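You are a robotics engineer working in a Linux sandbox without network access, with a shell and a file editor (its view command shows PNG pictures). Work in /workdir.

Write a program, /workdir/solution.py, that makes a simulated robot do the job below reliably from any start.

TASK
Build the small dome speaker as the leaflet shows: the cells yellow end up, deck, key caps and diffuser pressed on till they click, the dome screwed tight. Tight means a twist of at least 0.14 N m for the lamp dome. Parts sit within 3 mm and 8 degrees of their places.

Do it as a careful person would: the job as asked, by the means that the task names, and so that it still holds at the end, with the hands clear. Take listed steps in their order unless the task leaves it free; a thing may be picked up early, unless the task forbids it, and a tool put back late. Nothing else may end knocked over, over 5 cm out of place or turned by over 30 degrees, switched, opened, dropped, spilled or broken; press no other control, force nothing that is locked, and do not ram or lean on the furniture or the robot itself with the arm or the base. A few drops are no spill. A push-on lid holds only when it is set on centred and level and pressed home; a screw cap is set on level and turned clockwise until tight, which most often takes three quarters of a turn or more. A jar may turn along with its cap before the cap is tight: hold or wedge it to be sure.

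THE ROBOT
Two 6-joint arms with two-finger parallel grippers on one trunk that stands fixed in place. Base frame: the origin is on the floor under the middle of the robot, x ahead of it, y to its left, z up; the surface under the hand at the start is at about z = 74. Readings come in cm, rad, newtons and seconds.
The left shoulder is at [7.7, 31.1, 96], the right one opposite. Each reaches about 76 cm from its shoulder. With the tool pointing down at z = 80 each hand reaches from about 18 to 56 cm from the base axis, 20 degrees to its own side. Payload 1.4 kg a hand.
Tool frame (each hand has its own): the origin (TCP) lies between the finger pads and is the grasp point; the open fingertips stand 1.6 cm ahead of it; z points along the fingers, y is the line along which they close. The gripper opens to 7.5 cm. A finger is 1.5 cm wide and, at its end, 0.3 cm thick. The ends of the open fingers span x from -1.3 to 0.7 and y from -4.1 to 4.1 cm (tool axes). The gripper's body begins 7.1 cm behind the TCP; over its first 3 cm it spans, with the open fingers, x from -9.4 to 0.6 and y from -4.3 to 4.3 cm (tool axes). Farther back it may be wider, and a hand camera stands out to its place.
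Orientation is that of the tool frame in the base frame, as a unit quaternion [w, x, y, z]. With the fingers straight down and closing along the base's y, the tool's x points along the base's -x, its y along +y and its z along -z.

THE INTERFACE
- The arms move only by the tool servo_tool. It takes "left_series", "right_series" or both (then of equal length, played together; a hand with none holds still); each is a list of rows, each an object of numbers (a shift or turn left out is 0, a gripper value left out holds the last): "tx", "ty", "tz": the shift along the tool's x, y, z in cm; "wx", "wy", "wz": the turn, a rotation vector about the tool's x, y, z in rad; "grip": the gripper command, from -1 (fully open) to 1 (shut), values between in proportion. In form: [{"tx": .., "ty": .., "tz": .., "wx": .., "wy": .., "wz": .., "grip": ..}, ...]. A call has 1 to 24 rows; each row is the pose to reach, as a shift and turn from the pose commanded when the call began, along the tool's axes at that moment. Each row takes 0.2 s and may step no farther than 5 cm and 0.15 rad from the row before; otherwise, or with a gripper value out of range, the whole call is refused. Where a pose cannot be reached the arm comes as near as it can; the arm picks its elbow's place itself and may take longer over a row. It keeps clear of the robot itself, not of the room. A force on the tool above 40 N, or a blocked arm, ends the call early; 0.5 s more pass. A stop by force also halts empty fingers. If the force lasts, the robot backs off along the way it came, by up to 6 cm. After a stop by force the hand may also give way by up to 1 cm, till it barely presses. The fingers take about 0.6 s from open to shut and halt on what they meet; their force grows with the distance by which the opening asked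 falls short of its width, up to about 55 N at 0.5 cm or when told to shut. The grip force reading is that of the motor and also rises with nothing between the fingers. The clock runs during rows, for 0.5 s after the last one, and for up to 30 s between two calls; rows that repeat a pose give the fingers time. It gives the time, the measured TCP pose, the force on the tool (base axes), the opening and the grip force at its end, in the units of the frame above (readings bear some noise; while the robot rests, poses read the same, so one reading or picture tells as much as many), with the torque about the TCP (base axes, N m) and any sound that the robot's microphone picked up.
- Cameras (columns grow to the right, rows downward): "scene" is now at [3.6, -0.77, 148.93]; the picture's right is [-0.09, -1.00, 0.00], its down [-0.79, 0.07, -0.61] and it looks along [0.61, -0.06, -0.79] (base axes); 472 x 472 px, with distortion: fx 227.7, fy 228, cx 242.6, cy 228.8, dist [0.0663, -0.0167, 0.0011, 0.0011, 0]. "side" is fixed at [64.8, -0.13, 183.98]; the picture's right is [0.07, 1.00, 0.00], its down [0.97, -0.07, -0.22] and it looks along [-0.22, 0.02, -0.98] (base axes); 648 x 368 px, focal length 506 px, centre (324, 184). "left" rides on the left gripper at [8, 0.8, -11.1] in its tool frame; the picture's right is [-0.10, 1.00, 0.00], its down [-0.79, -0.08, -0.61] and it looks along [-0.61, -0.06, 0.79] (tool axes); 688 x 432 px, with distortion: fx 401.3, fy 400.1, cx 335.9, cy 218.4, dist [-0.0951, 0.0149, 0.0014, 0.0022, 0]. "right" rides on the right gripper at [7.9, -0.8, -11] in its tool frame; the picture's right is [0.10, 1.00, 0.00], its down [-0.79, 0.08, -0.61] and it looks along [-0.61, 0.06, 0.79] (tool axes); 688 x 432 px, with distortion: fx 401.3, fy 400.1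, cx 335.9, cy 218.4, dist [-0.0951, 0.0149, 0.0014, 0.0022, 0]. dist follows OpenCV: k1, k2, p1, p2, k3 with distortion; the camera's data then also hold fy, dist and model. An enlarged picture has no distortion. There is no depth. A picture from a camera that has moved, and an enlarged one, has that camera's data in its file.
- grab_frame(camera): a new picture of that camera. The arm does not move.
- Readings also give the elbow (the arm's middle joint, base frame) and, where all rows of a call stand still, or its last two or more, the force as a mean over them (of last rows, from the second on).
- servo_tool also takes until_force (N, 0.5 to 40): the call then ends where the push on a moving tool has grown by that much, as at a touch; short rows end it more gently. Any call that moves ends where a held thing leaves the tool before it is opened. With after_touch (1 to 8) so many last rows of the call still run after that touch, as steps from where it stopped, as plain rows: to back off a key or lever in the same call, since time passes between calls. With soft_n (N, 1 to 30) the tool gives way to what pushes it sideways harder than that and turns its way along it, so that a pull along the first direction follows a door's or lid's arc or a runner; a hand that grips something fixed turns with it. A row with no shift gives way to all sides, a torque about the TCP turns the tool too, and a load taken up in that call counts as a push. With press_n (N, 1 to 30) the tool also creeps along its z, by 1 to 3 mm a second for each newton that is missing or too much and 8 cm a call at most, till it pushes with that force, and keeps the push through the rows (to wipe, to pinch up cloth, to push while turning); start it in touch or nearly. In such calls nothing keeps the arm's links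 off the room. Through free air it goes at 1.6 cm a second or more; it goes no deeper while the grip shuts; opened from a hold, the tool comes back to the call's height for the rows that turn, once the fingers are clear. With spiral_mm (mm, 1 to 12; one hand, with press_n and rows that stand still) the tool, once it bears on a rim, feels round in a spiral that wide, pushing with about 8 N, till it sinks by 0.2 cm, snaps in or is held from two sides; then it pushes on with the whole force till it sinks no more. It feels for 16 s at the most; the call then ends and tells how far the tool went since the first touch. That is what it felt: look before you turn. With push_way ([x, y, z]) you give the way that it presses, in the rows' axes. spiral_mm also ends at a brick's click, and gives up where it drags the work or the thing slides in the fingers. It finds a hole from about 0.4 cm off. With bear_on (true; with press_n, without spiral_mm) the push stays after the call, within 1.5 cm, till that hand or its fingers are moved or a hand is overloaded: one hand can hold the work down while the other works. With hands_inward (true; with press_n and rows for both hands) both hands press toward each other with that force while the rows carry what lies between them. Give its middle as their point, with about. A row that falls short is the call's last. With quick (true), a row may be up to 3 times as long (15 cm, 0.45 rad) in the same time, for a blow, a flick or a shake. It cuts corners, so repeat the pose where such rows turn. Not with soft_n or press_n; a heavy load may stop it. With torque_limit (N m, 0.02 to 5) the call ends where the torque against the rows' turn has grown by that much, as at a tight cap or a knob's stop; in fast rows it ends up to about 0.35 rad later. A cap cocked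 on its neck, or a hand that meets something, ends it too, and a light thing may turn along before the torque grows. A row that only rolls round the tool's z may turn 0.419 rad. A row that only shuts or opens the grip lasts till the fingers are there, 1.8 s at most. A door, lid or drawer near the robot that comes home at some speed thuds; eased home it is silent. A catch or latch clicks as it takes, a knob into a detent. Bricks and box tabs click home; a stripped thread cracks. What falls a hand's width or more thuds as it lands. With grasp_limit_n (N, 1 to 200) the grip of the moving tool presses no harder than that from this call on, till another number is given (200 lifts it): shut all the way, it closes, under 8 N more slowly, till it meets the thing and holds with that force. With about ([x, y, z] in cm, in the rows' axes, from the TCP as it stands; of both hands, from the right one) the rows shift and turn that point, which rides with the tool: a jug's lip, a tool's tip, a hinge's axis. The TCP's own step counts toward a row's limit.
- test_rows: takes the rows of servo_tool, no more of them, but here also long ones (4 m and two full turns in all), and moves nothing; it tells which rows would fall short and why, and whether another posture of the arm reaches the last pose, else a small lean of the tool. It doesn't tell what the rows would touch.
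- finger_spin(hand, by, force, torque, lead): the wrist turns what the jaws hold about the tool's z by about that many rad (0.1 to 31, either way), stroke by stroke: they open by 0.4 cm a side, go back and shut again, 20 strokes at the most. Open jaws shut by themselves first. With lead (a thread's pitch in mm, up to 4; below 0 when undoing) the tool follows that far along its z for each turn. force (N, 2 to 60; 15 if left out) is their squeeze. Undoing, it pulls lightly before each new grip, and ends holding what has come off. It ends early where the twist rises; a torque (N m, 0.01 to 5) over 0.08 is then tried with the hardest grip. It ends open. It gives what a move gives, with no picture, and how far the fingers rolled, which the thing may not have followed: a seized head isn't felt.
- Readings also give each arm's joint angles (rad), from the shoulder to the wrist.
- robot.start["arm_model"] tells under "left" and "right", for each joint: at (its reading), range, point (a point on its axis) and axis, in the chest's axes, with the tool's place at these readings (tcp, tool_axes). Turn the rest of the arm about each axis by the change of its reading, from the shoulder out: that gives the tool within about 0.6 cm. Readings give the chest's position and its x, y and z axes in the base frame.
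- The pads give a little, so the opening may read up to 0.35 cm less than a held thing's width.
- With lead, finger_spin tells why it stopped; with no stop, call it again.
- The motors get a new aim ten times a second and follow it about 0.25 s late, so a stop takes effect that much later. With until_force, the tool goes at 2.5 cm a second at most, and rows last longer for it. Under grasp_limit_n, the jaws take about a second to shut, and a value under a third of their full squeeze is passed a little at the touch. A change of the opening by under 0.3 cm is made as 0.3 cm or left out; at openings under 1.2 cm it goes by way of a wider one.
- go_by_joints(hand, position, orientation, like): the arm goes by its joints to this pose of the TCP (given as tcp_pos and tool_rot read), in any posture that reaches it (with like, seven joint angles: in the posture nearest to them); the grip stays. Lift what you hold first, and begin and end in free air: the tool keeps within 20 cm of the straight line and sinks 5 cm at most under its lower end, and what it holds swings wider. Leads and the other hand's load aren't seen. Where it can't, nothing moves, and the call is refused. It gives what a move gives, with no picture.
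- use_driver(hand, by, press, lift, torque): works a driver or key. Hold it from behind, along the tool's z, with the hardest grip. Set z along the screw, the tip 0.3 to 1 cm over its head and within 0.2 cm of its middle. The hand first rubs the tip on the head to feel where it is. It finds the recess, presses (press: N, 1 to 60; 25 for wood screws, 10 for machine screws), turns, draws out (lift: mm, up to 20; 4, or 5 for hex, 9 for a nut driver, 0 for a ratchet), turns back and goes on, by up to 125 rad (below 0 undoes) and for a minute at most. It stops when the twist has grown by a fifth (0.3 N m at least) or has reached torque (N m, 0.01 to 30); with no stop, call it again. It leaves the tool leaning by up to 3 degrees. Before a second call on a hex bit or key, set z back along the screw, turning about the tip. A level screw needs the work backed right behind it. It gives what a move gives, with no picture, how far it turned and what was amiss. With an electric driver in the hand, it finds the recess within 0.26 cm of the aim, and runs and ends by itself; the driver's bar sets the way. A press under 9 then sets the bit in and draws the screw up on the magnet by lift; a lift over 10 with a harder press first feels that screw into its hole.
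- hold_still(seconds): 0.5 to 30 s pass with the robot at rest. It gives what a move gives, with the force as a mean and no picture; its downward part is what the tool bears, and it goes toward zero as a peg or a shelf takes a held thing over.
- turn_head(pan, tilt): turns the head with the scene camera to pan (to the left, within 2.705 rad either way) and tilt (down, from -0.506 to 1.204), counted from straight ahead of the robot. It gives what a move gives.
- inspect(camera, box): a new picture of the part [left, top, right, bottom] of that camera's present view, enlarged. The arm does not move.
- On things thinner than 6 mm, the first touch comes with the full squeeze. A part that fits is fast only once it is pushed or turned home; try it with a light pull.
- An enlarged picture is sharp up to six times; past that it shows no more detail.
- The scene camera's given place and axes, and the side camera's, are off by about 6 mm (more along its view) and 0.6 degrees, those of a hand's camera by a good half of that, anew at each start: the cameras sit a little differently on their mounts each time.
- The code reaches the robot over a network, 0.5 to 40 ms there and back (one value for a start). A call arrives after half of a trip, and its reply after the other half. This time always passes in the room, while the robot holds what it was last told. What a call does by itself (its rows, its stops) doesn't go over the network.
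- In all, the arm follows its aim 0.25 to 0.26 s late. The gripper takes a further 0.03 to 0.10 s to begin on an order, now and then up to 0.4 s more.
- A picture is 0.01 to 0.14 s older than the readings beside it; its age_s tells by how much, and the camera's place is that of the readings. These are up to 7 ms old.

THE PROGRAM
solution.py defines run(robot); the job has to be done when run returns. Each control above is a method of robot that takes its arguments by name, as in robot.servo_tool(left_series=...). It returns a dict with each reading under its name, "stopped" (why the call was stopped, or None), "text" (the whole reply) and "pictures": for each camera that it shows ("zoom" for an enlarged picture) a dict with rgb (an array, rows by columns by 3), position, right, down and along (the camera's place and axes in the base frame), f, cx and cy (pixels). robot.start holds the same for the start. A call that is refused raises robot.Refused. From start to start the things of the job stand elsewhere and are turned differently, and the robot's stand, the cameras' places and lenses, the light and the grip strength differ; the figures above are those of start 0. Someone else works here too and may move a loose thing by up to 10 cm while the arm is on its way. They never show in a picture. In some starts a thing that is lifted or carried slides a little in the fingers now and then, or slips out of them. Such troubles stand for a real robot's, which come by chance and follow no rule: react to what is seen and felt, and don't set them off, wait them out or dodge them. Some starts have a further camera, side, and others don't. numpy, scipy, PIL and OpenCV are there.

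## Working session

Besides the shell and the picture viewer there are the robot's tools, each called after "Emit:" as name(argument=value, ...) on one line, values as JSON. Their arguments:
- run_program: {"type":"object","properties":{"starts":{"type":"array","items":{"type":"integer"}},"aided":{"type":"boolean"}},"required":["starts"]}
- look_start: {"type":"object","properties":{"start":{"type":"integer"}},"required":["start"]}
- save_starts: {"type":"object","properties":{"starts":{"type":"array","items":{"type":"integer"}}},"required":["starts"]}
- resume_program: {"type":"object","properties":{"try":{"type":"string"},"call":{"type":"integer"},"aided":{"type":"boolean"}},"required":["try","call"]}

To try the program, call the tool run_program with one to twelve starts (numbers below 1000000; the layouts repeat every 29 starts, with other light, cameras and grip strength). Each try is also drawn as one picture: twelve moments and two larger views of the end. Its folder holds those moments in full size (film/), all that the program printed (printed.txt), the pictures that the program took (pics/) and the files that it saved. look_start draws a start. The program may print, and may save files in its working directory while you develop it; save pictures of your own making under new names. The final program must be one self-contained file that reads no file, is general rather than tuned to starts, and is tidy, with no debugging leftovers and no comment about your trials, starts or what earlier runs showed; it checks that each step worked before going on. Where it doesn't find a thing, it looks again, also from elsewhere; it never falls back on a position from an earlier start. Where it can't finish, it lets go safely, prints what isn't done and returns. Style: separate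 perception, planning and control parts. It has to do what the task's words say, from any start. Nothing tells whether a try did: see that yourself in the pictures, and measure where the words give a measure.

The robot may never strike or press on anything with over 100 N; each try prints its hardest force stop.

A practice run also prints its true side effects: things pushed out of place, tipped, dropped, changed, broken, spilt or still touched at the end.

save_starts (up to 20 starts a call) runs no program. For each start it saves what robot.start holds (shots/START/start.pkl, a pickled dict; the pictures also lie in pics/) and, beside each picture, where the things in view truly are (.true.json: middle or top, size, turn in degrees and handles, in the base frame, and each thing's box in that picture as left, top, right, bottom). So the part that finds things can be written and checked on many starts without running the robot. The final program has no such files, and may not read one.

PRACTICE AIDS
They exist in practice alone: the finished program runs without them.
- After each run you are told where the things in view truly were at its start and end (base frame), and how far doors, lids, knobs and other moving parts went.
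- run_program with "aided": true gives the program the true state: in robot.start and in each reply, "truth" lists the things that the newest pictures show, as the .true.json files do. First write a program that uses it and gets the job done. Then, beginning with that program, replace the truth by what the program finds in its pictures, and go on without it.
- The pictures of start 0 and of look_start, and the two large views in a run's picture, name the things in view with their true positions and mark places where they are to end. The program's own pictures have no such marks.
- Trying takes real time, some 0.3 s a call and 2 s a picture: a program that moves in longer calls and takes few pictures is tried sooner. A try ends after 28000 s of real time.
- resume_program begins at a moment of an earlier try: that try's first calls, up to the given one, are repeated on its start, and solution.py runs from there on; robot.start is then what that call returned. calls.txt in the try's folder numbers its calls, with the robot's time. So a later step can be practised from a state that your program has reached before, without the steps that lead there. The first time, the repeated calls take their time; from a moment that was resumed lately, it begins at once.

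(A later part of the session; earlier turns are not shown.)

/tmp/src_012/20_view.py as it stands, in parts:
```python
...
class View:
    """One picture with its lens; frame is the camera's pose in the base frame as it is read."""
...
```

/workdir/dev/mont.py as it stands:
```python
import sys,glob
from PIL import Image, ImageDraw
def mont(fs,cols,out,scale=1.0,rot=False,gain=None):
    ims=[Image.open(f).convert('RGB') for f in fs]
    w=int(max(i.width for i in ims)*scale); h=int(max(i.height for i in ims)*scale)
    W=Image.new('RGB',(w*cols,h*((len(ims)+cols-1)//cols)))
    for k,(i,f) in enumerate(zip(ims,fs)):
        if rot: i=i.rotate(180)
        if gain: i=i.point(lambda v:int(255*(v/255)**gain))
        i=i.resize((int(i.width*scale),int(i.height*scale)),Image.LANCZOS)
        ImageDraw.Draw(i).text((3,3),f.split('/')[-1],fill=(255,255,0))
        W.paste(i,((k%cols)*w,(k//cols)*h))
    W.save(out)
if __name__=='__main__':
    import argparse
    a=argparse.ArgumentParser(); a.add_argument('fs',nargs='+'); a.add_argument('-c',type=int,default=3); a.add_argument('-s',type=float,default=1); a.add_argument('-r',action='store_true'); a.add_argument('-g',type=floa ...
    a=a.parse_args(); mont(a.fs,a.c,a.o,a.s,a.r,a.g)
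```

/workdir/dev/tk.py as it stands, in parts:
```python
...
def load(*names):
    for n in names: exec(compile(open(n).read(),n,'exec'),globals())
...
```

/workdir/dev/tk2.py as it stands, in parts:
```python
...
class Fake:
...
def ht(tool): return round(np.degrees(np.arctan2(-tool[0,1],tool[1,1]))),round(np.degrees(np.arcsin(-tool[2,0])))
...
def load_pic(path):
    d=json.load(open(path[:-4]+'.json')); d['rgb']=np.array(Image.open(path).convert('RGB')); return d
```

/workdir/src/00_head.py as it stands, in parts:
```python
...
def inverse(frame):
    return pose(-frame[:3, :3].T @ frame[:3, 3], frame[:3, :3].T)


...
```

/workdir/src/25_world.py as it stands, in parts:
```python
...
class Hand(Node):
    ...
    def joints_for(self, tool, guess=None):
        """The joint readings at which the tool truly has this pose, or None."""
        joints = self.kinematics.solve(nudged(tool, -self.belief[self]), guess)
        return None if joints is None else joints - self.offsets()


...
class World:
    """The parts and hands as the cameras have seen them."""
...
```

Emit:
run_program(starts=[0,1,2,3,4,5,6,7,8,9,10,11], aided=true)

```text
start 0: the program ran to its end; ended at 882 s after 898 calls; force stops 0; side effects: none; picture: runs/013_start0/film.png
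truly, at the start (base frame, cm): speaker foot middle [49.0, -6.7, 79.2], turned 94.0 degrees; battery cell middle [44.7, 22.7, 76.1], turned -90.0 degrees; battery cell middle [44.7, 17.2, 76.1], turned -90.0 degrees; circuit board middle [54.0, 23.2, 75.1], turned -65.0 degrees; spacer sleeve middle [44.7, 33.7, 75.2], turned -90.0 degrees; spacer sleeve middle [44.7, 28.2, 75.2], turned -90.0 degrees; speaker driver middle [54.0, 35.2, 75.4], turned -120.0 degrees; grille sleeve middle [50.4, -40.2, 78.9], turned -102.0 degrees; lamp deck middle [53.7, -26.1, 75.4], turned -67.0 degrees; power key cap middle [45.4, -19.7, 74.9], turned -102.0 degrees; light key cap middle [44.4, -24.1, 74.9], turned -102.0 degrees; light diffuser middle [40.7, -41.2, 76.3], turned -102.0 degrees; lamp dome middle [43.8, -31.8, 77.6], turned -102.0 degrees; right speaker tray middle [48.9, -31.7, 74.7], turned -102.0 degrees; left speaker tray middle [50.5, 27.7, 74.7], turned -90.0 degrees
truly, at the end (base frame, cm): speaker foot middle [33.1, 0.5, 79.2], turned -106.0 degrees; battery cell middle [31.6, 2.3, 77.5], turned 124.0 degrees; battery cell middle [30.9, -0.3, 77.5], turned -119.0 degrees; circuit board middle [33.1, 0.5, 80.2], turned -106.0 degrees; spacer sleeve middle [34.0, 3.6, 80.5], turned -156.0 degrees; spacer sleeve middle [32.3, -2.6, 80.5], turned -146.0 degrees; speaker driver middle [33.1, 0.5, 82.3], turned -106.0 degrees; grille sleeve middle [33.1, 0.4, 79.5], turned -58.0 degrees; lamp deck middle [33.1, 0.5, 84.6], turned -105.0 degrees; power key cap middle [30.5, 3.2, 85.1], turned -148.0 degrees; light key cap middle [29.4, -0.5, 85.1], turned -88.0 degrees; light diffuser middle [33.1, 0.5, 86.4], turned -58.0 degrees; lamp dome middle [33.1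, 0.5, 87.7], turned -59.0 degrees; right speaker tray middle [48.9, -31.7, 74.7], turned -102.0 degrees; left speaker tray middle [50.5, 27.7, 74.7], turned -90.0 degrees
138 the cell is not where it was
The speaker is built.

start 1: the program ran to its end; ended at 894 s after 923 calls; force stops 0; side effects: none; picture: runs/013_start1/film.png
truly, at the start (base frame, cm): speaker foot middle [57.6, -11.0, 79.2], turned 130.0 degrees; battery cell middle [44.7, 12.7, 76.1], turned -90.0 degrees; battery cell middle [44.7, 7.2, 76.1], turned -90.0 degrees; circuit board middle [54.0, 13.2, 75.1], turned -65.0 degrees; spacer sleeve middle [44.7, 23.7, 75.2], turned -90.0 degrees; spacer sleeve middle [44.7, 18.2, 75.2], turned -90.0 degrees; speaker driver middle [54.0, 25.2, 75.4], turned -120.0 degrees; grille sleeve middle [56.3, -47.7, 78.9], turned -85.0 degrees; lamp deck middle [55.3, -33.3, 75.4], turned -50.0 degrees; power key cap middle [45.4, -29.7, 74.9], turned -85.0 degrees; light key cap middle [45.8, -34.2, 74.9], turned -85.0 degrees; light diffuser middle [47.5, -51.6, 76.3], turned -85.0 degrees; lamp dome middle [47.5, -41.7, 77.6], turned -85.0 degrees; right speaker tray middle [52.4, -40.1, 74.7], turned -85.0 degrees; left speaker tray middle [50.5, 17.7, 74.7], turned -90.0 degrees
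truly, at the end (base frame, cm): speaker foot middle [32.4, -0.6, 79.2], turned -93.0 degrees; battery cell middle [30.5, 0.9, 77.5], turned -22.0 degrees; battery cell middle [30.3, -1.8, 77.5], turned -114.0 degrees; circuit board middle [32.4, -0.6, 80.2], turned -93.0 degrees; spacer sleeve middle [32.6, 2.6, 80.5], turned -134.0 degrees; spacer sleeve middle [32.3, -3.8, 80.5], turned -124.0 degrees; speaker driver middle [32.4, -0.6, 82.3], turned -93.0 degrees; grille sleeve middle [32.4, -0.6, 79.5], turned -19.0 degrees; lamp deck middle [32.4, -0.6, 84.6], turned -93.0 degrees; power key cap middle [29.2, 1.5, 85.1], turned -108.0 degrees; light key cap middle [29.0, -2.3, 85.1], turned -48.0 degrees; light diffuser middle [32.4, -0.6, 86.4], turned -9.0 degrees; lamp dome middle [32.4, -0.6, 87.7], turned -19.0 degrees; right speaker tray middle [52.4, -40.1, 74.7], turned -85.0 degrees
38 the fingers came down on the foot
The speaker is built.

start 2: the program ran to its end; ended at 873 s after 884 calls; force stops 0; side effects: none; picture: runs/013_start2/film.png
truly, at the start (base frame, cm): speaker foot middle [48.2, -15.2, 79.2], turned -96.0 degrees; battery cell middle [44.7, 7.7, 76.1], turned -90.0 degrees; battery cell middle [44.7, 2.2, 76.1], turned -90.0 degrees; circuit board middle [54.0, 8.2, 75.1], turned -65.0 degrees; spacer sleeve middle [44.7, 18.7, 75.2], turned -90.0 degrees; spacer sleeve middle [44.7, 13.2, 75.2], turned -90.0 degrees; speaker driver middle [54.0, 20.2, 75.4], turned -120.0 degrees; grille sleeve middle [53.0, -52.8, 78.9], turned -99.0 degrees; lamp deck middle [55.5, -38.5, 75.4], turned -64.0 degrees; power key cap middle [46.8, -32.6, 74.9], turned -99.0 degrees; light key cap middle [46.1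, -37.0, 74.9], turned -99.0 degrees; light diffuser middle [43.4, -54.3, 76.3], turned -99.0 degrees; lamp dome middle [45.9, -44.8, 77.6], turned -99.0 degrees; right speaker tray middle [51.1, -44.4, 74.7], turned -99.0 degrees; left speaker tray middle [50.5, 12.7, 74.7], turned -90.0 degrees
truly, at the end (base frame, cm): speaker foot middle [32.6, -1.6, 79.2], turned -100.0 degrees; battery cell middle [30.4, -2.6, 77.5], turned -120.0 degrees; battery cell middle [30.9, 0.0, 77.5], turned 149.0 degrees; circuit board middle [32.6, -1.7, 80.2], turned -100.0 degrees; spacer sleeve middle [32.0, -4.8, 80.5], turned -150.0 degrees; spacer sleeve middle [33.1, 1.5, 80.5], turned -130.0 degrees; speaker driver middle [32.6, -1.7, 82.3], turned -100.0 degrees; grille sleeve middle [32.6, -1.6, 79.5], turned -48.0 degrees; lamp deck middle [32.6, -1.6, 84.6], turned -100.0 degrees; power key cap middle [29.7, 0.8, 85.1], turned -129.0 degrees; light key cap middle [29.0, -2.9, 85.1], turned -69.0 degrees; light diffuser middle [32.6, -1.6, 86.4], turned -49.0 degrees; lamp dome middle [32.6, -1.6, 87.7], turned -49.0 degrees; right speaker tray middle [51.1, -44.4, 74.7], turned -99.0 degrees
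The speaker is built.

start 3: the program ran to its end; ended at 374 s after 350 calls; force stops 0; side effects: none; picture: runs/013_start3/film.png
truly, at the start (base frame, cm): speaker foot middle [56.6, -2.4, 79.2], turned 102.0 degrees; battery cell middle [44.7, 17.7, 76.1], turned -90.0 degrees; battery cell middle [44.7, 12.2, 76.1], turned -90.0 degrees; circuit board middle [54.0, 18.2, 75.1], turned -65.0 degrees; spacer sleeve middle [44.7, 28.7, 75.2], turned -90.0 degrees; spacer sleeve middle [44.7, 23.2, 75.2], turned -90.0 degrees; speaker driver middle [54.0, 30.2, 75.4], turned -120.0 degrees; grille sleeve middle [51.1, -45.8, 78.9], turned -104.0 degrees; lamp deck middle [54.8, -31.7, 75.4], turned -69.0 degrees; power key cap middle [46.6, -25.2, 74.9], turned -104.0 degrees; light key cap middle [45.5, -29.5, 74.9], turned -104.0 degrees; light diffuser middle [41.4, -46.5, 76.3], turned -104.0 degrees; lamp dome middle [44.7, -37.2, 77.6], turned -104.0 degrees; right speaker tray middle [49.8, -37.2, 74.7], turned -104.0 degrees; left speaker tray middle [50.5, 22.7, 74.7], turned -90.0 degrees; speaker leaflet middle [77.1, -11.4, 87.3], turned -87.0 degrees
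truly, at the end (base frame, cm): speaker foot middle [40.1, 0.3, 79.2], turned -110.0 degrees; battery cell middle [44.7, 17.7, 76.1], turned -90.0 degrees; battery cell middle [29.1, 20.4, 75.8], turned -92.0 degrees; circuit board middle [54.0, 18.2, 75.1], turned -65.0 degrees; spacer sleeve middle [44.7, 28.7, 75.2], turned -90.0 degrees; spacer sleeve middle [44.7, 23.2, 75.2], turned -90.0 degrees; speaker driver middle [54.0, 30.2, 75.4], turned -120.0 degrees; grille sleeve middle [51.1, -45.8, 78.9], turned -104.0 degrees; lamp deck middle [54.8, -31.7, 75.4], turned -69.0 degrees; power key cap middle [46.6, -25.2, 74.9], turned -104.0 degrees; light key cap middle [45.5, -29.5, 74.9], turned -104.0 degrees; light diffuser middle [41.4, -46.5, 76.3], turned -104.0 degrees; lamp dome middle [44.7, -37.2, 77.6], turned -104.0 degrees; right speaker tray middle [49.8, -37.2, 74.7], turned -104.0 degrees; left speaker tray middle [50.5, 22.7, 74.7], turned -90.0 degrees
93 the speaker is not where it was
140 the speaker is not where it was
187 the speaker is not where it was
237 the speaker is not where it was
286 the speaker is not where it was
331 the speaker is not where it was
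Stopped because the speaker is not where it was. Not done: fit the cell, fit the cell, fit the board, fit the spacer, fit the spacer, fit the driver, fit the grille, fit the deck, fit the red key cap, fit the yellow key cap, fit the diffuser, fit the dome, screw the dome tight.

start 4: the program ran to its end; ended at 390 s after 353 calls; force stops 0; side effects: none; picture: runs/013_start4/film.png
truly, at the start (base frame, cm): speaker foot middle [51.3, -21.6, 79.2], turned 77.0 degrees; battery cell middle [44.7, 7.7, 76.1], turned -90.0 degrees; battery cell middle [44.7, 2.2, 76.1], turned -90.0 degrees; circuit board middle [54.0, 8.2, 75.1], turned -65.0 degrees; spacer sleeve middle [44.7, 18.7, 75.2], turned -90.0 degrees; spacer sleeve middle [44.7, 13.2, 75.2], turned -90.0 degrees; speaker driver middle [54.0, 20.2, 75.4], turned -120.0 degrees; grille sleeve middle [55.6, -52.1, 78.9], turned -81.0 degrees; lamp deck middle [53.7, -37.8, 75.4], turned -46.0 degrees; power key cap middle [43.6, -34.8, 74.9], turned -81.0 degrees; light key cap middle [44.3, -39.2, 74.9], turned -81.0 degrees; light diffuser middle [47.0, -56.5, 76.3], turned -81.0 degrees; lamp dome middle [46.5, -46.7, 77.6], turned -81.0 degrees; right speaker tray middle [51.2, -44.7, 74.7], turned -81.0 degrees; left speaker tray middle [50.5, 12.7, 74.7], turned -90.0 degrees
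truly, at the end (base frame, cm): speaker foot middle [34.5, 5.9, 79.2], turned -94.0 degrees; battery cell middle [29.1, 20.5, 75.8], turned -90.0 degrees; battery cell middle [44.7, 2.2, 76.1], turned -90.0 degrees; circuit board middle [54.0, 8.2, 75.1], turned -65.0 degrees; spacer sleeve middle [44.7, 18.7, 75.2], turned -90.0 degrees; spacer sleeve middle [44.7, 13.2, 75.2], turned -90.0 degrees; speaker driver middle [54.0, 20.2, 75.4], turned -120.0 degrees; grille sleeve middle [55.6, -52.1, 78.9], turned -81.0 degrees; lamp deck middle [53.7, -37.8, 75.4], turned -46.0 degrees; power key cap middle [43.6, -34.8, 74.9], turned -81.0 degrees; light key cap middle [44.3, -39.2, 74.9], turned -81.0 degrees; light diffuser middle [47.0, -56.5, 76.3], turned -81.0 degrees; lamp dome middle [46.5, -46.7, 77.6], turned -81.0 degrees; right speaker tray middle [51.2, -44.7, 74.7], turned -81.0 degrees
87 the speaker is not where it was
138 the speaker is not where it was
188 the speaker is not where it was
236 the speaker is not where it was
285 the speaker is not where it was
334 the speaker is not where it was
Stopped because the speaker is not where it was. Not done: fit the cell, fit the cell, fit the board, fit the spacer, fit the spacer, fit the driver, fit the grille, fit the deck, fit the red key cap, fit the yellow key cap, fit the diffuser, fit the dome, screw the dome tight.

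start 5: the program ran to its end; ended at 99 s after 90 calls; force stops 0; side effects: none; picture: runs/013_start5/film.png
truly, at the start (base frame, cm): speaker foot middle [58.7, 3.0, 79.2], turned 27.0 degrees; battery cell middle [44.7, 22.7, 76.1], turned -90.0 degrees; battery cell middle [44.7, 17.2, 76.1], turned -90.0 degrees; circuit board middle [54.0, 23.2, 75.1], turned -65.0 degrees; spacer sleeve middle [44.7, 33.7, 75.2], turned -90.0 degrees; spacer sleeve middle [44.7, 28.2, 75.2], turned -90.0 degrees; speaker driver middle [54.0, 35.2, 75.4], turned -120.0 degrees; grille sleeve middle [54.0, -41.3, 78.9], turned -93.0 degrees; lamp deck middle [55.1, -26.9, 75.4], turned -58.0 degrees; light key cap middle [45.7, -26.3, 74.9], turned -93.0 degrees; light diffuser middle [44.7, -43.8, 76.3], turned -93.0 degrees; lamp dome middle [46.2, -34.1, 77.6], turned -93.0 degrees; right speaker tray middle [51.3, -33.1, 74.7], turned -93.0 degrees; left speaker tray middle [50.5, 27.7, 74.7], turned -90.0 degrees
truly, at the end (base frame, cm): speaker foot middle [58.7, 3.0, 79.2], turned 27.0 degrees; battery cell middle [44.7, 22.7, 76.1], turned -90.0 degrees; battery cell middle [44.7, 17.2, 76.1], turned -90.0 degrees; circuit board middle [54.0, 23.2, 75.1], turned -65.0 degrees; spacer sleeve middle [44.7, 33.7, 75.2], turned -90.0 degrees; spacer sleeve middle [44.7, 28.2, 75.2], turned -90.0 degrees; speaker driver middle [54.0, 35.2, 75.4], turned -120.0 degrees; grille sleeve middle [54.0, -41.3, 78.9], turned -93.0 degrees; lamp deck middle [55.1, -26.9, 75.4], turned -58.0 degrees; power key cap middle [45.9, -21.8, 74.9], turned -93.0 degrees; light key cap middle [45.7, -26.3, 74.9], turned -93.0 degrees; light diffuser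 middle [44.7, -43.8, 76.3], turned -93.0 degrees; lamp dome middle [46.2, -34.1, 77.6], turned -93.0 degrees; right speaker tray middle [51.3, -33.1, 74.7], turned -93.0 degrees; left speaker tray middle [50.5, 27.7, 74.7], turned -90.0 degrees
19 the foot is not where it was
34 the foot is not where it was
50 the foot is not where it was
62 the foot is nowhere to be seen
73 the foot is nowhere to be seen
84 the foot is nowhere to be seen
Stopped because the foot is nowhere to be seen. Not done: set the foot in reach, fit the cell, fit the cell, fit the board, fit the spacer, fit the spacer, fit the driver, fit the grille, fit the deck, fit the red key cap, fit the yellow key cap, fit the diffuser, fit the dome, screw the dome tight.

start 6: the program ran to its end; ended at 879 s after 902 calls; force stops 0; side effects: none; picture: runs/013_start6/film.png
truly, at the start (base frame, cm): speaker foot middle [54.3, -13.7, 79.2], turned -90.0 degrees; battery cell middle [49.7, 7.7, 76.1], turned -90.0 degrees; battery cell middle [49.7, 2.2, 76.1], turned -90.0 degrees; circuit board middle [59.0, 8.2, 75.1], turned -65.0 degrees; spacer sleeve middle [49.7, 18.7, 75.2], turned -90.0 degrees; spacer sleeve middle [49.7, 13.2, 75.2], turned -90.0 degrees; speaker driver middle [59.0, 20.2, 75.4], turned -120.0 degrees; grille sleeve middle [59.7, -55.2, 78.9], turned -94.0 degrees; lamp deck middle [60.9, -40.7, 75.4], turned -59.0 degrees; power key cap middle [51.8, -35.6, 74.9], turned -94.0 degrees; light key cap middle [51.5, -40.1, 74.9], turned -94.0 degrees; light diffuser middle [50.3, -57.5, 76.3], turned -94.0 degrees; lamp dome middle [51.9, -47.8, 77.6], turned -94.0 degrees; right speaker tray middle [57.0, -47.0, 74.7], turned -94.0 degrees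; left speaker tray middle [55.5, 12.7, 74.7], turned -90.0 degrees
truly, at the end (base frame, cm): speaker foot middle [32.3, -1.5, 79.2], turned -91.0 degrees; battery cell middle [30.4, 0.0, 77.5], turned 160.0 degrees; battery cell middle [30.3, -2.7, 77.5], turned 148.0 degrees; circuit board middle [32.3, -1.5, 80.2], turned -91.0 degrees; spacer sleeve middle [32.3, -4.7, 80.5], turned -140.0 degrees; spacer sleeve middle [32.4, 1.7, 80.5], turned -133.0 degrees; speaker driver middle [32.3, -1.5, 82.3], turned -92.0 degrees; grille sleeve middle [32.4, -1.4, 79.5], turned -59.0 degrees; lamp deck middle [32.3, -1.5, 84.6], turned -91.0 degrees; power key cap middle [29.1, 0.5, 85.1], turned -116.0 degrees; light key cap middle [29.0, -3.3, 85.1], turned -56.0 degrees; light diffuser middle [32.3, -1.5, 86.4], turned -26.0 degrees; lamp dome middle [32.3, -1.5, 87.7], turned -37.0 degrees; right speaker tray middle [57.0, -47.0, 74.7], turned -94.0 degrees
183 the board is not where it was
The speaker is built.

start 7: the program ran to its end; ended at 921 s after 913 calls; force stops 0; side effects: none; picture: runs/013_start7/film.png
truly, at the start (base frame, cm): speaker foot middle [57.0, -4.2, 79.2], turned 68.0 degrees; battery cell middle [44.7, 22.7, 76.1], turned -90.0 degrees; battery cell middle [44.7, 17.2, 76.1], turned -90.0 degrees; circuit board middle [54.0, 23.2, 75.1], turned -65.0 degrees; spacer sleeve middle [44.7, 33.7, 75.2], turned -90.0 degrees; spacer sleeve middle [44.7, 28.2, 75.2], turned -90.0 degrees; speaker driver middle [54.0, 35.2, 75.4], turned -120.0 degrees; grille sleeve middle [52.3, -37.2, 78.9], turned -92.0 degrees; lamp deck middle [53.0, -22.7, 75.4], turned -57.0 degrees; power key cap middle [43.7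, -17.9, 74.9], turned -92.0 degrees; light key cap middle [43.5, -22.4, 74.9], turned -92.0 degrees; light diffuser middle [43.0, -39.9, 76.3], turned -92.0 degrees; lamp dome middle [44.3, -30.2, 77.6], turned -92.0 degrees; left speaker tray middle [50.5, 27.7, 74.7], turned -90.0 degrees; right speaker tray middle [49.3, -29.1, 74.7], turned -92.0 degrees
truly, at the end (base frame, cm): speaker foot middle [32.0, -2.1, 79.2], turned -53.0 degrees; battery cell middle [29.6, -2.3, 77.5], turned 179.0 degrees; battery cell middle [31.2, -4.4, 77.5], turned -82.0 degrees; circuit board middle [31.9, -2.2, 80.2], turned -53.0 degrees; spacer sleeve middle [30.0, 0.4, 80.5], turned -163.0 degrees; spacer sleeve middle [33.9, -4.7, 80.5], turned -142.0 degrees; speaker driver middle [31.9, -2.2, 82.3], turned -53.0 degrees; grille sleeve middle [32.0, -2.2, 79.5], turned -78.0 degrees; lamp deck middle [32.0, -2.1, 84.6], turned -53.0 degrees; power key cap middle [28.2, -2.6, 85.1], turned -92.0 degrees; light key cap middle [30.5, -5.7, 85.1], turned -33.0 degrees; light diffuser middle [32.0, -2.1, 86.4], turned -33.0 degrees; lamp dome middle [32.0, -2.1, 87.7], turned -53.0 degrees; left speaker tray middle [50.5, 27.7, 74.7], turned -90.0 degrees; right speaker tray middle [49.3, -29.1, 74.7], turned -92.0 degrees
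27 the foot is not under the hand
The speaker is built.

start 8: the program ran to its end; ended at 878 s after 902 calls; force stops 0; side effects: none; picture: runs/013_start8/film.png
truly, at the start (base frame, cm): speaker foot middle [58.5, -3.8, 79.2], turned 47.0 degrees; battery cell middle [45.8, 22.7, 76.1], turned -89.0 degrees; battery cell middle [45.8, 17.2, 76.1], turned -89.0 degrees; circuit board middle [55.1, 23.3, 75.1], turned -64.0 degrees; spacer sleeve middle [45.6, 33.7, 75.2], turned -89.0 degrees; spacer sleeve middle [45.7, 28.2, 75.2], turned -89.0 degrees; speaker driver middle [54.9, 35.3, 75.4], turned -119.0 degrees; grille sleeve middle [48.9, -39.0, 78.9], turned -110.0 degrees; lamp deck middle [54.1, -25.5, 75.4], turned -75.0 degrees; power key cap middle [46.7, -18.0, 74.9], turned -110.0 degrees; light key cap middle [45.2, -22.3, 74.9], turned -110.0 degrees; light diffuser middle [39.2, -38.7, 76.3], turned -110.0 degrees; lamp dome middle [43.5, -29.8, 77.6], turned -110.0 degrees; right speaker tray middle [48.6, -30.4, 74.7], turned -110.0 degrees; left speaker tray middle [51.5, 27.7, 74.7], turned -89.0 degrees
truly, at the end (base frame, cm): speaker foot middle [32.1, 0.1, 79.2], turned -56.0 degrees; battery cell middle [29.7, 0.1, 77.5], turned 175.0 degrees; battery cell middle [31.2, -2.1, 77.5], turned -84.0 degrees; circuit board middle [32.1, 0.2, 80.2], turned -56.0 degrees; spacer sleeve middle [33.9, -2.5, 80.5], turned -144.0 degrees; spacer sleeve middle [30.3, 2.8, 80.5], turned -134.0 degrees; speaker driver middle [32.1, 0.1, 82.3], turned -56.0 degrees; grille sleeve middle [32.1, 0.2, 79.5], turned -24.0 degrees; lamp deck middle [32.1, 0.1, 84.6], turned -56.0 degrees; power key cap middle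 [28.3, -0.1, 85.1], turned -105.0 degrees; light key cap middle [30.4, -3.3, 85.1], turned -56.0 degrees; light diffuser middle [32.1, 0.1, 86.4], turned -46.0 degrees; lamp dome middle [32.1, 0.1, 87.7], turned -66.0 degrees; right speaker tray middle [48.6, -30.4, 74.7], turned -110.0 degrees; left speaker tray middle [51.5, 27.7, 74.7], turned -89.0 degrees
452 the fingers came down on the deck
The speaker is built.

start 9: the program ran to its end; ended at 908 s after 897 calls; force stops 0; side effects: none; picture: runs/013_start9/film.png
truly, at the start (base frame, cm): speaker foot middle [57.6, -6.1, 79.2], turned -161.0 degrees; battery cell middle [44.7, 22.7, 76.1], turned -90.0 degrees; battery cell middle [44.7, 17.2, 76.1], turned -90.0 degrees; circuit board middle [54.0, 23.2, 75.1], turned -65.0 degrees; spacer sleeve middle [44.7, 33.7, 75.2], turned -90.0 degrees; spacer sleeve middle [44.7, 28.2, 75.2], turned -90.0 degrees; speaker driver middle [54.0, 35.2, 75.4], turned -120.0 degrees; grille sleeve middle [52.0, -41.0, 78.9], turned -95.0 degrees; lamp deck middle [53.7, -26.6, 75.4], turned -60.0 degrees; power key cap middle [44.7, -21.2, 74.9], turned -95.0 degrees; light key cap middle [44.2, -25.7, 74.9], turned -95.0 degrees; light diffuser middle [42.6, -43.1, 76.3], turned -95.0 degrees; lamp dome middle [44.5, -33.5, 77.6], turned -95.0 degrees; left speaker tray middle [50.5, 27.7, 74.7], turned -90.0 degrees; right speaker tray middle [49.6, -32.8, 74.7], turned -95.0 degrees
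truly, at the end (base frame, cm): speaker foot middle [31.3, 0.0, 79.2], turned -96.0 degrees; battery cell middle [29.4, 1.5, 77.5], turned -47.0 degrees; battery cell middle [29.2, -1.2, 77.5], turned -123.0 degrees; circuit board middle [31.3, 0.0, 80.2], turned -96.0 degrees; spacer sleeve middle [31.6, 3.1, 80.5], turned -144.0 degrees; speaker driver middle [31.2, 0.0, 82.3], turned -96.0 degrees; grille sleeve middle [31.3, 0.0, 79.5], turned -33.0 degrees; lamp deck middle [31.3, 0.0, 84.6], turned -96.0 degrees; power key cap middle [28.2, 2.2, 85.1], turned -130.0 degrees; light key cap middle [27.8, -1.6, 85.1], turned -78.0 degrees; light diffuser middle [31.3, 0.0, 86.4], turned -11.0 degrees; lamp dome middle [31.3, 0.0, 87.7], turned -48.0 degrees; left speaker tray middle [50.5, 27.7, 74.7], turned -90.0 degrees; right speaker tray middle [49.6, -32.8, 74.7], turned -95.0 degrees
189 the board is not under the hand
The speaker is built.

start 10: the program ran to its end; ended at 849 s after 880 calls; force stops 0; side effects: none; picture: runs/013_start10/film.png
truly, at the start (base frame, cm): speaker foot middle [55.1, -11.0, 79.2], turned -83.0 degrees; battery cell middle [44.7, 17.7, 76.1], turned -90.0 degrees; battery cell middle [44.7, 12.2, 76.1], turned -90.0 degrees; circuit board middle [54.0, 18.2, 75.1], turned -65.0 degrees; spacer sleeve middle [44.7, 23.2, 75.2], turned -90.0 degrees; speaker driver middle [54.0, 30.2, 75.4], turned -120.0 degrees; grille sleeve middle [55.6, -44.7, 78.9], turned -83.0 degrees; lamp deck middle [54.2, -30.2, 75.4], turned -48.0 degrees; power key cap middle [44.3, -26.9, 74.9], turned -83.0 degrees; light key cap middle [44.8, -31.3, 74.9], turned -83.0 degrees; light diffuser middle [46.8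, -48.7, 76.3], turned -83.0 degrees; lamp dome middle [46.7, -38.9, 77.6], turned -83.0 degrees; right speaker tray middle [51.5, -37.1, 74.7], turned -83.0 degrees; left speaker tray middle [50.5, 22.7, 74.7], turned -90.0 degrees
truly, at the end (base frame, cm): speaker foot middle [32.9, -0.9, 79.2], turned -85.0 degrees; battery cell middle [30.8, 0.3, 77.5], turned 156.0 degrees; battery cell middle [31.0, -2.4, 77.5], turned -104.0 degrees; circuit board middle [33.0, -0.9, 80.2], turned -85.0 degrees; spacer sleeve middle [32.7, 2.3, 80.5], turned -133.0 degrees; speaker driver middle [32.9, -0.9, 82.3], turned -85.0 degrees; grille sleeve middle [33.0, -0.9, 79.5], turned -25.0 degrees; lamp deck middle [32.9, -0.9, 84.6], turned -86.0 degrees; power key cap middle [29.5, 0.7, 85.1], turned -108.0 degrees; light key cap middle [29.8, -3.1, 85.1], turned -48.0 degrees; light diffuser middle [32.9, -0.9, 86.4], turned -29.0 degrees; lamp dome middle [32.9, -0.9, 87.7], turned -29.0 degrees; right speaker tray middle [51.5, -37.1, 74.7], turned -83.0 degrees; left speaker tray middle [50.5, 22.7, 74.7], turned -90.0 degrees
The speaker is built.

start 11: the program ran to its end; ended at 919 s after 901 calls; force stops 0; side effects: none; picture: runs/013_start11/film.png
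truly, at the start (base frame, cm): speaker foot middle [50.9, -11.8, 79.2], turned 117.0 degrees; battery cell middle [49.7, 17.7, 76.1], turned -90.0 degrees; battery cell middle [49.7, 12.2, 76.1], turned -90.0 degrees; circuit board middle [59.0, 18.2, 75.1], turned -65.0 degrees; speaker driver middle [59.0, 30.2, 75.4], turned -120.0 degrees; grille sleeve middle [56.5, -44.6, 78.9], turned -97.0 degrees; lamp deck middle [58.6, -30.2, 75.4], turned -62.0 degrees; light diffuser middle [47.1, -46.5, 76.3], turned -97.0 degrees; lamp dome middle [49.2, -36.9, 77.6], turned -97.0 degrees; right speaker tray middle [54.3, -36.3, 74.7], turned -97.0 degrees; left speaker tray middle [55.5, 22.7, 74.7], turned -90.0 degrees
truly, at the end (base frame, cm): speaker foot middle [33.0, -0.7, 79.2], turned -88.0 degrees; battery cell middle [31.1, -2.1, 77.5], turned -127.0 degrees; battery cell middle [31.0, 0.6, 77.5], turned 152.0 degrees; circuit board middle [33.0, -0.7, 80.2], turned -88.0 degrees; speaker driver middle [33.0, -0.7, 82.3], turned -88.0 degrees; grille sleeve middle [33.0, -0.7, 79.5], turned -45.0 degrees; lamp deck middle [33.0, -0.7, 84.6], turned -88.0 degrees; power key cap middle [29.6, 1.1, 85.1], turned -124.0 degrees; light key cap middle [29.8, -2.7, 85.1], turned -55.0 degrees; light diffuser middle [33.0, -0.7, 86.4], turned -55.0 degrees; lamp dome middle [33.0, -0.7, 87.7], turned -45.0 degrees; right speaker tray middle [54.3, -36.3, 74.7], turned -97.0 degrees; left speaker tray middle [55.5, 22.7, 74.7], turned -90.0 degrees
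26 the foot is not under the hand
The speaker is built.
```

```bash
cd /workdir; for s in 0 1 2 6 7 8 9 10 11; do echo -n "$s: "; grep -h "twist\|end;" runs/013_start$s/log.txt | sed 's/^\[[^]]*\] //' | tr '\n' '|'; echo; done; head -30 runs/013_start5/log.txt | cut -c1-200
```

```text
0: twist 0.04 sweep 225 push 20|twist 0.05 sweep 225 push 20|twist 0.04 sweep 225 push 20|twist 0.33 sweep 225 push 20|end; pictures 178 cpu 107 real 1662|
1: twist 0.08 sweep 225 push 20|twist 0.06 sweep 225 push 20|twist 0.05 sweep 225 push 20|twist 0.31 sweep 225 push 20|end; pictures 183 cpu 113 real 1697|
2: twist 0.06 sweep 225 push 20|twist 0.04 sweep 225 push 20|twist 0.05 sweep 225 push 20|twist 0.34 sweep 225 push 20|end; pictures 170 cpu 104 real 1692|
6: twist 0.07 sweep 225 push 20|twist 0.06 sweep 225 push 20|twist 0.05 sweep 225 push 20|twist 0.33 sweep 225 push 20|end; pictures 178 cpu 109 real 1645|
7: twist 0.06 sweep 225 push 20|twist 0.05 sweep 230 push 20|twist 0.07 sweep 225 push 20|twist 0.33 sweep 225 push 20|end; pictures 182 cpu 123 real 1746|
8: twist 0.05 sweep 225 push 20|twist 0.05 sweep 225 push 20|twist 0.05 sweep 230 push 20|twist 0.31 sweep 225 push 20|end; pictures 179 cpu 109 real 1630|
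9: twist 0.07 sweep 225 push 20|twist 0.05 sweep 225 push 20|twist 0.03 sweep 225 push 20|twist 0.34 sweep 225 push 20|end; pictures 179 cpu 114 real 1706|
10: twist 0.08 sweep 230 push 20|twist 0.05 sweep 225 push 20|twist 0.08 sweep 225 push 20|twist 0.30 sweep 225 push 20|end; pictures 170 cpu 104 real 1624|
11: twist 0.06 sweep 225 push 20|twist 0.08 sweep 225 push 20|twist 0.07 sweep 225 push 20|twist 0.35 sweep 225 push 20|end; pictures 182 cpu 116 real 1713|
[1 0s]   fingers p1 l l OK sc 0.73 n 196 sur 2 d [-0.37 -0.09 -0.2 ] [-0.1 -0.4  0. ]
[2 0s]   fingers p2 r r OK sc 0.68 n 201 sur 1 d [ 0.05  0.16 -0.17] [ 0.   0.  -0.3]
[5 4s] travel l [25. 45. 98.] h34 t-0 miss [-0.07 -0.01 -0.22] gap 7.51
[6 7s] travel r [ 24. -48.  98.] h-40 t-0 miss [-0.06  0.08 -0.11] gap 7.51
[15 8s] find board True [54.12 23.87 74.97] -66
[15 8s] find foot True [58.24  3.49 79.46] 27
[15 8s] find grille True [ 53.48 -40.76  78.67] -0
[15 8s] find driver True [54.01 35.81 75.22] 60
[15 8s] find deck True [ 54.75 -26.37  75.24] -58
[15 8s] find dome True [ 45.8  -33.53  77.4 ] -0
[15 8s] find cell True [44.7  23.32 75.92] 0
[15 8s] find cell True [44.66 17.81 75.92] 0
[15 8s] find spacer True [44.75 34.35 75.  ] 0
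[15 8s] find spacer True [44.72 28.83 75.  ] 0
[15 8s] find red key cap True [ 45.56 -21.29  74.75] 0
[15 8s] find yellow key cap True [ 45.28 -25.79  74.75] 0
[15 8s] find diffuser True [ 44.08 -43.13  76.1 ] 0
[15 8s] STEP bring_foot foot
[16 28s] travel l [46.51  9.43 91.88] h-27 t35 miss [0.12 0.37 0.28] gap 7.51
[17 28s]   sight p11 l foot OK sc 0.66 n 233 col 0.54 sur 20 d [ 0.84  1.45 -2.59] [ 5.8  0.9 -0.4] err [ 0.59 -0.16  0.24] yaw -0.5 lean 0.2/0
[18 32s] travel l [50.06  4.8  94.83] h-12 t20 miss [-0.1   0.18 -0.14] gap 7.51
[19 32s]   sight p12 l foot NO sc 0.58 n 353 col 0.54 sur 142 d [-1.13  1.98 -1.5 ] [ 4.   2.4 -0.3] err [ 0.59 -0.16  0.24] yaw -0.5 lean 0.2/0
[19 32s] TROUBLE the foot is not where it was
[22 38s] travel l [25. 45. 98.] h34 t-0 miss [ 0.25  0.04 -0.24] gap 7.51
[23 39s] travel r [ 24. -48.  98.] h-40 t-0 miss [-0.04  0.05 -0.06] gap 7.51
[30 39s]   sight p13 h board OK sc 0.83 n 98 col 0.74 sur 0 d [-0.   -0.03  0.05] [0.5 0.1 0.1] err [ 1.11 -0.1  -0.09] yaw -0.9 lean 0.1/0
[30 39s]   sight p16 h grille OK sc 0.77 n 109 col 0.95 sur 1 d [ 0.03 -0.02 -0.02] [-0.2 -0.4 -0. ] err [ 0.2  -0.15 -0.18]  lean 0.2/0
[30 39s]   sight p13 h driver OK sc 0.69 n 105 col 0.94 sur 0 d [-0.08  0.04  0.1 ] [-0.  -0.1 -0.1] err [ 1.27 -0.04 -0.13] yaw 179.3 lean 0.0/0
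[30 39s]   sight p15 h deck OK sc 0.70 n 181 col 0.86 sur 0 d [ 0.04  0.03 -0.07] [-0.   0.1 -0. ] err [ 0.43 -0.11 -0.12] yaw -0.7 lean 0.0/0
[30 39s]   sight p16 h dome OK sc 0.58 n 34 col 0.79 sur 0 d [-0.16  0.12  0.26] [ 0.2  0.2 -0. ] err [ 0.31  0.01 -0.15]  lean 0.0/0
```

```bash
cd /workdir; for s in 1 7 8 9 11; do echo "== $s"; grep -B5 -A0 "TROUBLE" runs/013_start$s/log.txt | cut -c1-190; done; grep -c "OK2\| NO " runs/013_start*/log.txt
```

```text
== 1
[25 43s] travel r [54.91 -8.77 87.54] h-11 t20 miss [ 0.38 -0.25  0.44] gap 1.75
[26 43s]   sight p15 r foot OK sc 0.65 n 407 col 0.79 sur 2 d [-0.06 -0.01  0.11] [-0.  -0.1 -0. ] err [-0.13 -0.27  0.01] yaw -1.0 lean 0.1/0
[31 47s] lower r to 2.60 left 2.46 miss [-0.11 -0.02  2.46] [ 0.17  0.19 -0.1 ] F [-6.  -2.5 -0.8]
[32 47s]   sight p16 r foot OK sc 0.66 n 382 col 0.73 sur 8 d [ 0.09  0.02 -0.05] [ 0.  -0.1 -0. ] err [-0.21 -0.3   0.14] yaw -0.9 lean 0.1/0
[38 52s] lower r to 0.00 left 0.49 miss [0.06 0.11 0.49] [-0.36 -0.22  0.11] F [-0.4  0.3  0.6]
[38 52s] TROUBLE the fingers came down on the foot
== 7
[22 36s]   sight p13 r foot OK sc 0.65 n 375 col 0.72 sur 2 d [ 0.12 -0.02  0.07] [ 0.1 -0.3  0.1] err [0.08 1.18 0.16] yaw 1.4 lean 0.2/0
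[24 40s] travel r [48.74 -7.43 94.76] h28 t20 miss [-0.08  0.32 -0.26] gap 1.74
[25 40s]   sight p14 r foot OK sc 0.65 n 379 col 0.88 sur 4 d [ 0.11  0.09 -0.04] [-0.  -0.1  0.3] err [0.02 1.15 0.18] yaw 1.5 lean 0.2/0
[26 47s] travel r [55.72 -6.56 87.58] h69 t24 miss [ 0.01 -0.05  0.63] gap 1.74
[27 47s]   sight p15 r foot NO sc 0.61 n 348 col 0.82 sur 56 d [5.64 1.9  0.11] [ 0.  -0.   0.2] err [-0.28 -4.75  0.18] yaw 0.5 lean 0.2/0
[27 47s] TROUBLE the foot is not under the hand
== 8
[442 432s] travel r [ 50.94 -25.64  83.24] h6 t20 miss [0.12 0.53 0.41] gap 6.13
[443 432s]   sight p101 r deck OK sc 0.60 n 437 col 0.78 sur 7 d [ 0.19  0.06 -0.09] [-0.5  0.1 -0.6] err [-0.15  0.03 -0.44] yaw -0.1 lean 0.1/0
[444 436s] travel r [ 53.79 -25.42  78.9 ] h-15 t4 miss [0.38 0.27 0.24] gap 6.13
[445 436s]   sight p102 r deck OK sc 0.63 n 432 col 0.85 sur 30 d [-0.18 -0.24  0.05] [-0.4  0.2  0.2] err [-0.3   0.09 -0.33] yaw -0.0 lean 0.3/0
[452 441s] lower r to 0.95 left 1.20 miss [ 0.03 -0.08  1.2 ] [-0.   -0.13 -0.04] F [-0.5  0.5  1.1]
[452 441s] TROUBLE the fingers came down on the deck
== 9
[183 198s] STEP fit board
[186 204s] travel l [51.92 25.31 81.83] h-6 t20 miss [ 0.33 -0.55  0.76] gap 3.08
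[187 204s]   sight p47 l board OK sc 0.70 n 174 col 0.69 sur 19 d [-0.43 -3.47  0.05] [-0.  -0.2 -1.6] err [0.26 1.88 0.26] yaw 2.3 lean 0.0/0
[188 208s] travel l [49.99 24.14 79.  ] h-65 t4 miss [0.03 0.32 0.06] gap 3.08
[189 208s]   sight p48 l board OK2 sc 0.68 n 254 col 0.55 sur 9 d [-0.57 -2.23  0.09] [ 0.   0.2 -1.5] err [-0.48  1.73  0.33] yaw 1.9 lean 0.0/0
[189 208s] TROUBLE the board is not under the hand
== 11
[21 34s]   sight p13 r foot OK sc 0.66 n 372 col 0.66 sur 6 d [ 0.18 -0.01 -0.  ] [-0.  -0.8 -0.2] err [-0.62 -0.34  0.18] yaw 0.1 lean 0.2/0
[23 38s] travel r [ 41.54 -15.66  94.78] h22 t20 miss [-0.04  0.28 -0.03] gap 1.8
[24 38s]   sight p14 r foot OK sc 0.65 n 385 col 0.83 sur 0 d [ 0.03  0.01 -0.02] [-0.1 -0.   0. ] err [-0.63 -0.34  0.18] yaw 0.1 lean 0.2/0
[25 44s] travel r [ 51.55 -14.84  87.54] h-43 t8 miss [-0.09  0.22  0.2 ] gap 1.8
[26 44s]   sight p15 r foot NO sc 0.09 n 290 col 0.64 sur -1/-1 d [ 0.45  4.71 -0.41] [ 0.4 -0.3 -5.1] err [4.67 2.86 0.18] yaw 0.1 lean 0.2/0
[26 44s] TROUBLE the foot is not under the hand
runs/013_start0/log.txt:4
runs/013_start1/log.txt:3
runs/013_start10/log.txt:5
runs/013_start11/log.txt:3
runs/013_start2/log.txt:9
runs/013_start3/log.txt:12
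runs/013_start4/log.txt:12
runs/013_start5/log.txt:3
runs/013_start6/log.txt:4
runs/013_start7/log.txt:21
runs/013_start8/log.txt:6
runs/013_start9/log.txt:24
```

```bash
cd /workdir; grep -E "^(27|28|29|3[0-8]) " runs/013_start1/steps.txt | cut -c1-130; grep -E "^(44[4-9]|45[0-2]) " runs/013_start8/steps.txt | cut -c1-130; grep "sight.* l foot" runs/013_start5/log.txt | cut -c1-200; python3 dev/mont.py -c 2 -o /tmp/m.png runs/013_start5/ov_0017_11.jpg runs/013_start5/ov_0019_12.jpg
```

```text
27 r 1 read [55.26 -7.91 88.05] lag [0.1  0.04 0.19] [-0.54 -0.12 -0.16] F [7.6 3.9 1.8] T [0.   0.03 0.06] gap 1.75
28 r 2 read [55.15 -8.11 87.14] lag [-0.04 -0.12 -0.13] [ 0.05  0.23 -0.02] F [7.  3.2 1.7] T [-0.02  0.01  0.  ] gap 1.75
29 r 1 read [55.37 -8.09 87.19] lag [ 0.09 -0.17  0.17] [0.23 0.01 0.28] F [8.3 3.9 1.8] T [ 0.05  0.09 -0.01] gap 1.75
30 r 1 read [55.22 -8.   86.64] lag [-0.04 -0.12 -0.13] [ 0.38  0.33 -0.  ] F [1.8 0.9 0.3] T [-0.01  0.05  0.02] gap 1.75
31 r 1 read [55.25 -8.1  86.43] lag [-0.06 -0.23 -0.22] [0.47 0.41 0.06] F [-6.  -2.5 -0.8] T [-0.02  0.01 -0.02] gap 1.75
33 r 3 read [55.28 -7.96 85.33] lag [-0.07 -0.15 -0.32] [0.4  0.19 0.  ] F [4.3 2.1 0.9] T [-0.02  0.02 -0.01] gap 1.75
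34 r 2 read [55.3  -7.97 84.81] lag [-0.04 -0.16 -0.27] [ 0.37 -0.   -0.04] F [2.3 1.  0.9] T [-0.03 -0.01 -0.03] gap 1.75
35 r 1 read [55.27 -7.95 84.55] lag [-0.05 -0.14 -0.18] [ 0.16 -0.02  0.08] F [-0.9  0.1  0.4] T [0.   0.04 0.01] gap 1.75
36 r 1 read [55.25 -7.93 84.51] lag [-0.08 -0.1   0.04] [ 0.12 -0.1   0.09] F [-3.1 -0.8  0.5] T [-0.02  0.   -0.02] gap 1.75
37 r 1 read [55.39 -8.01 84.47] lag [ 0.04 -0.17  0.25] [ 0.06 -0.4   0.24] F [1.7 1.7 1.3] T [-0.01  0.06 -0.03] gap 1.75
38 r 1 read [55.32 -7.86 84.41] lag [ 0.03 -0.01  0.44] [-0.26 -0.48  0.24] F [-0.4  0.3  0.6] T [-0.03  0.03 -0.02] gap 1.75
444 r 7 read [ 54.53 -25.34  79.53] lag [0.38 0.3  0.23] [-0.54 -0.38 -0.79] F [-7.1 -1.3  0. ] T [-0.02 -0.05  0.03] gap 6.13
446 r 1 read [ 53.63 -25.63  78.92] lag [-0.07  0.08 -0.47] [-0.11  0.55 -0.31] F [ 5.5  0.5 -0.3] T [0.02 0.05 0.02] gap 6.13
447 r 1 read [ 54.05 -25.54  79.12] lag [ 0.04  0.05 -0.27] [-0.13  0.19 -0.14] F [ 3.4 -0.9  0.2] T [0.   0.04 0.01] gap 6.13
448 r 1 read [ 53.86 -25.53  78.63] lag [-0.08  0.02 -0.36] [-0.11  0.2  -0.01] F [3.1 0.6 0. ] T [0.02 0.06 0.02] gap 6.13
449 r 1 read [ 54.06 -25.47  78.94] lag [0.07 0.03 0.2 ] [-0.24 -0.1   0.03] F [-3.2 -0.6  0.7] T [ 0.   -0.03  0.01] gap 6.13
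450 r 1 read [ 54.1  -25.53  78.79] lag [ 0.18 -0.05  0.3 ] [-0.31 -0.31  0.25] F [-3.6  0.1 -0.5] T [ 0.    0.06 -0.01] gap 6.13
451 r 1 read [ 54.03 -25.45  78.52] lag [ 0.2  -0.    0.28] [-0.15 -0.42  0.36] F [-0.4  0.  -0.5] T [ 0.    0.02 -0.02] gap 6.13
452 r 1 read [ 53.97 -25.48  78.37] lag [ 0.19 -0.08  0.38] [-0.19 -0.45  0.23] F [-0.5  0.5  1.1] T [ 0.    0.02 -0.05] gap 6.13
[17 28s]   sight p11 l foot OK sc 0.66 n 233 col 0.54 sur 20 d [ 0.84  1.45 -2.59] [ 5.8  0.9 -0.4] err [ 0.59 -0.16  0.24] yaw -0.5 lean 0.2/0
[19 32s]   sight p12 l foot NO sc 0.58 n 353 col 0.54 sur 142 d [-1.13  1.98 -1.5 ] [ 4.   2.4 -0.3] err [ 0.59 -0.16  0.24] yaw -0.5 lean 0.2/0
[32 47s]   sight p20 l foot OK sc 0.67 n 340 col 0.49 sur 18 d [ 0.18 -0.23  0.18] [ 0.8  0.3 -0.1] err [ 0.97 -0.46  0.29] yaw -0.9 lean 0.1/0
[34 51s]   sight p21 l foot NO sc 0.20 n 140 col 0.55 sur -1/-1/-1/-1 d [-2.48  3.88 -0.55] [0.2 0.4 0.1] err [ 0.97 -0.46  0.29] yaw -0.9 lean 0.1/0
[48 66s]   sight p29 l foot OK sc 0.66 n 344 col 0.42 sur 6 d [ 0.19  0.02 -0.06] [0.4 0.4 0. ] err [ 1.14 -0.54  0.19] yaw -0.8 lean 0.1/0
[50 70s]   sight p30 l foot NO sc 0.24 n 142 col 0.64 sur -1/-1/-1/-1 d [-2.62  3.33 -0.88] [ 0.5  0.  -0.1] err [ 1.14 -0.54  0.19] yaw -0.8 lean 0.1/0
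```

View /tmp/m.png

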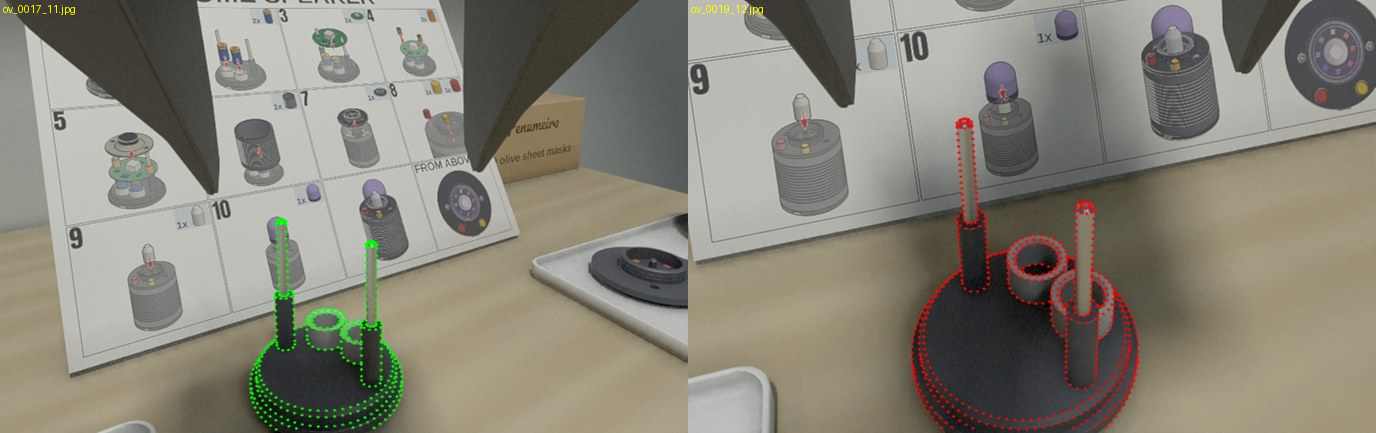

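```bash
cd /workdir; grep -E "^(5|16|18|31|33) " runs/013_start5/steps.txt | cut -c1-140; ls runs/013_start5/pics | head -40 | tr '\n' ' '; cd dev; cat > t2.py <<'E'
from tk2 import *
st=pickle.load(open('/workdir/shots/5/start.pkl','rb')); W=World(Fake(st)); h=W.hands['left']
print(h.kinematics.limits.T)
fs=sorted(glob.glob('/workdir/runs/013_start5/pics/*.png'))
for n in (11,12,20,21):
    d=load_pic(fs[n-1]); v=View(d); tool=v.frame@inverse(h.camera.frame); print(fs[n-1][-14:],{k:d[k] for k in d if k in('age_s','f','cx','cy')},ht(tool),tool[:3,3],h.joints_for(tool))
E
python3 t2.py
```

```text
5 l 7 read [24.9  45.03 97.78] lag [-0.11  0.04 -0.22] [-0.1   0.33  0.38] F [1.6 1.1 0.2] T [ 0.02 -0.02 -0.03] gap 7.51
16 l 15 read [46.59  9.71 92.16] lag [0.04 0.2  0.28] [-0.02 -0.06 -0.13] F [-3.8  2.   0.1] T [ 0.03  0.   -0.02] gap 7.51
18 l 11 read [49.5   5.94 93.14] lag [-0.13  0.15 -0.13] [0.15 0.71 0.15] F [-5.7  4.4 -3.1] T [-0.03  0.01  0.  ] gap 7.51
31 l 15 read [47.11  9.61 90.61] lag [-0.2  -0.22  0.29] [ 0.24 -0.06  0.29] F [ 2.8 -1.  -0.2] T [-0.03  0.11  0.02] gap 7.51
33 l 11 read [49.34  5.7  93.37] lag [-0.36  0.06 -0.41] [-0.15  1.17  0.09] F [-5.7  3.8 -2.4] T [ 0.01 -0.03  0.01] gap 7.51
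000_left.json 000_left.png 000_right.json 000_right.png 000_scene.json 000_scene.png 000_side.json 000_side.png 001_zoom.json 001_zoom.png 002_zoom.json 002_zoom.png 009_scene.json 009_scene.png 010_zoom.json 010_zoom.png 011_zoom.json 011_zoom.png 012_zoom.json 012_zoom.png 013_zoom.json 013_zoom.png 014_zoom.json 014_zoom.png 015_zoom.json 015_zoom.png 016_zoom.json 016_zoom.png 019_zoom.json 019_zoom.png 021_zoom.json 021_zoom.png 028_zoom.json 028_zoom.png 029_zoom.json 029_zoom.png 030_zoom.json 030_zoom.png 031_zoom.json 031_zoom.png [[-2.58 -1.54  0.03 -1.54  0.03 -2.06]
 [ 3.02  2.06  3.05  1.54  3.11  2.06]]
s/013_zoom.png {'f': 1048.4, 'cx': -239.3, 'cy': 270.1, 'age_s': 0.091} (176, -69) [ 10.33  -1.47 137.43] None
s/014_zoom.png {'f': 885.9, 'cx': 562.5, 'cy': -1.6, 'age_s': 0.121} (176, -69) [ 10.33  -1.47 137.43] None
s/031_zoom.png {'f': 1048.4, 'cx': -239.3, 'cy': 270.1, 'age_s': 0.11} (176, -69) [ 10.33  -1.47 137.43] None
s/032_zoom.png {'f': 885.9, 'cx': 562.5, 'cy': -1.6, 'age_s': 0.107} (176, -69) [ 10.33  -1.47 137.43] None
```

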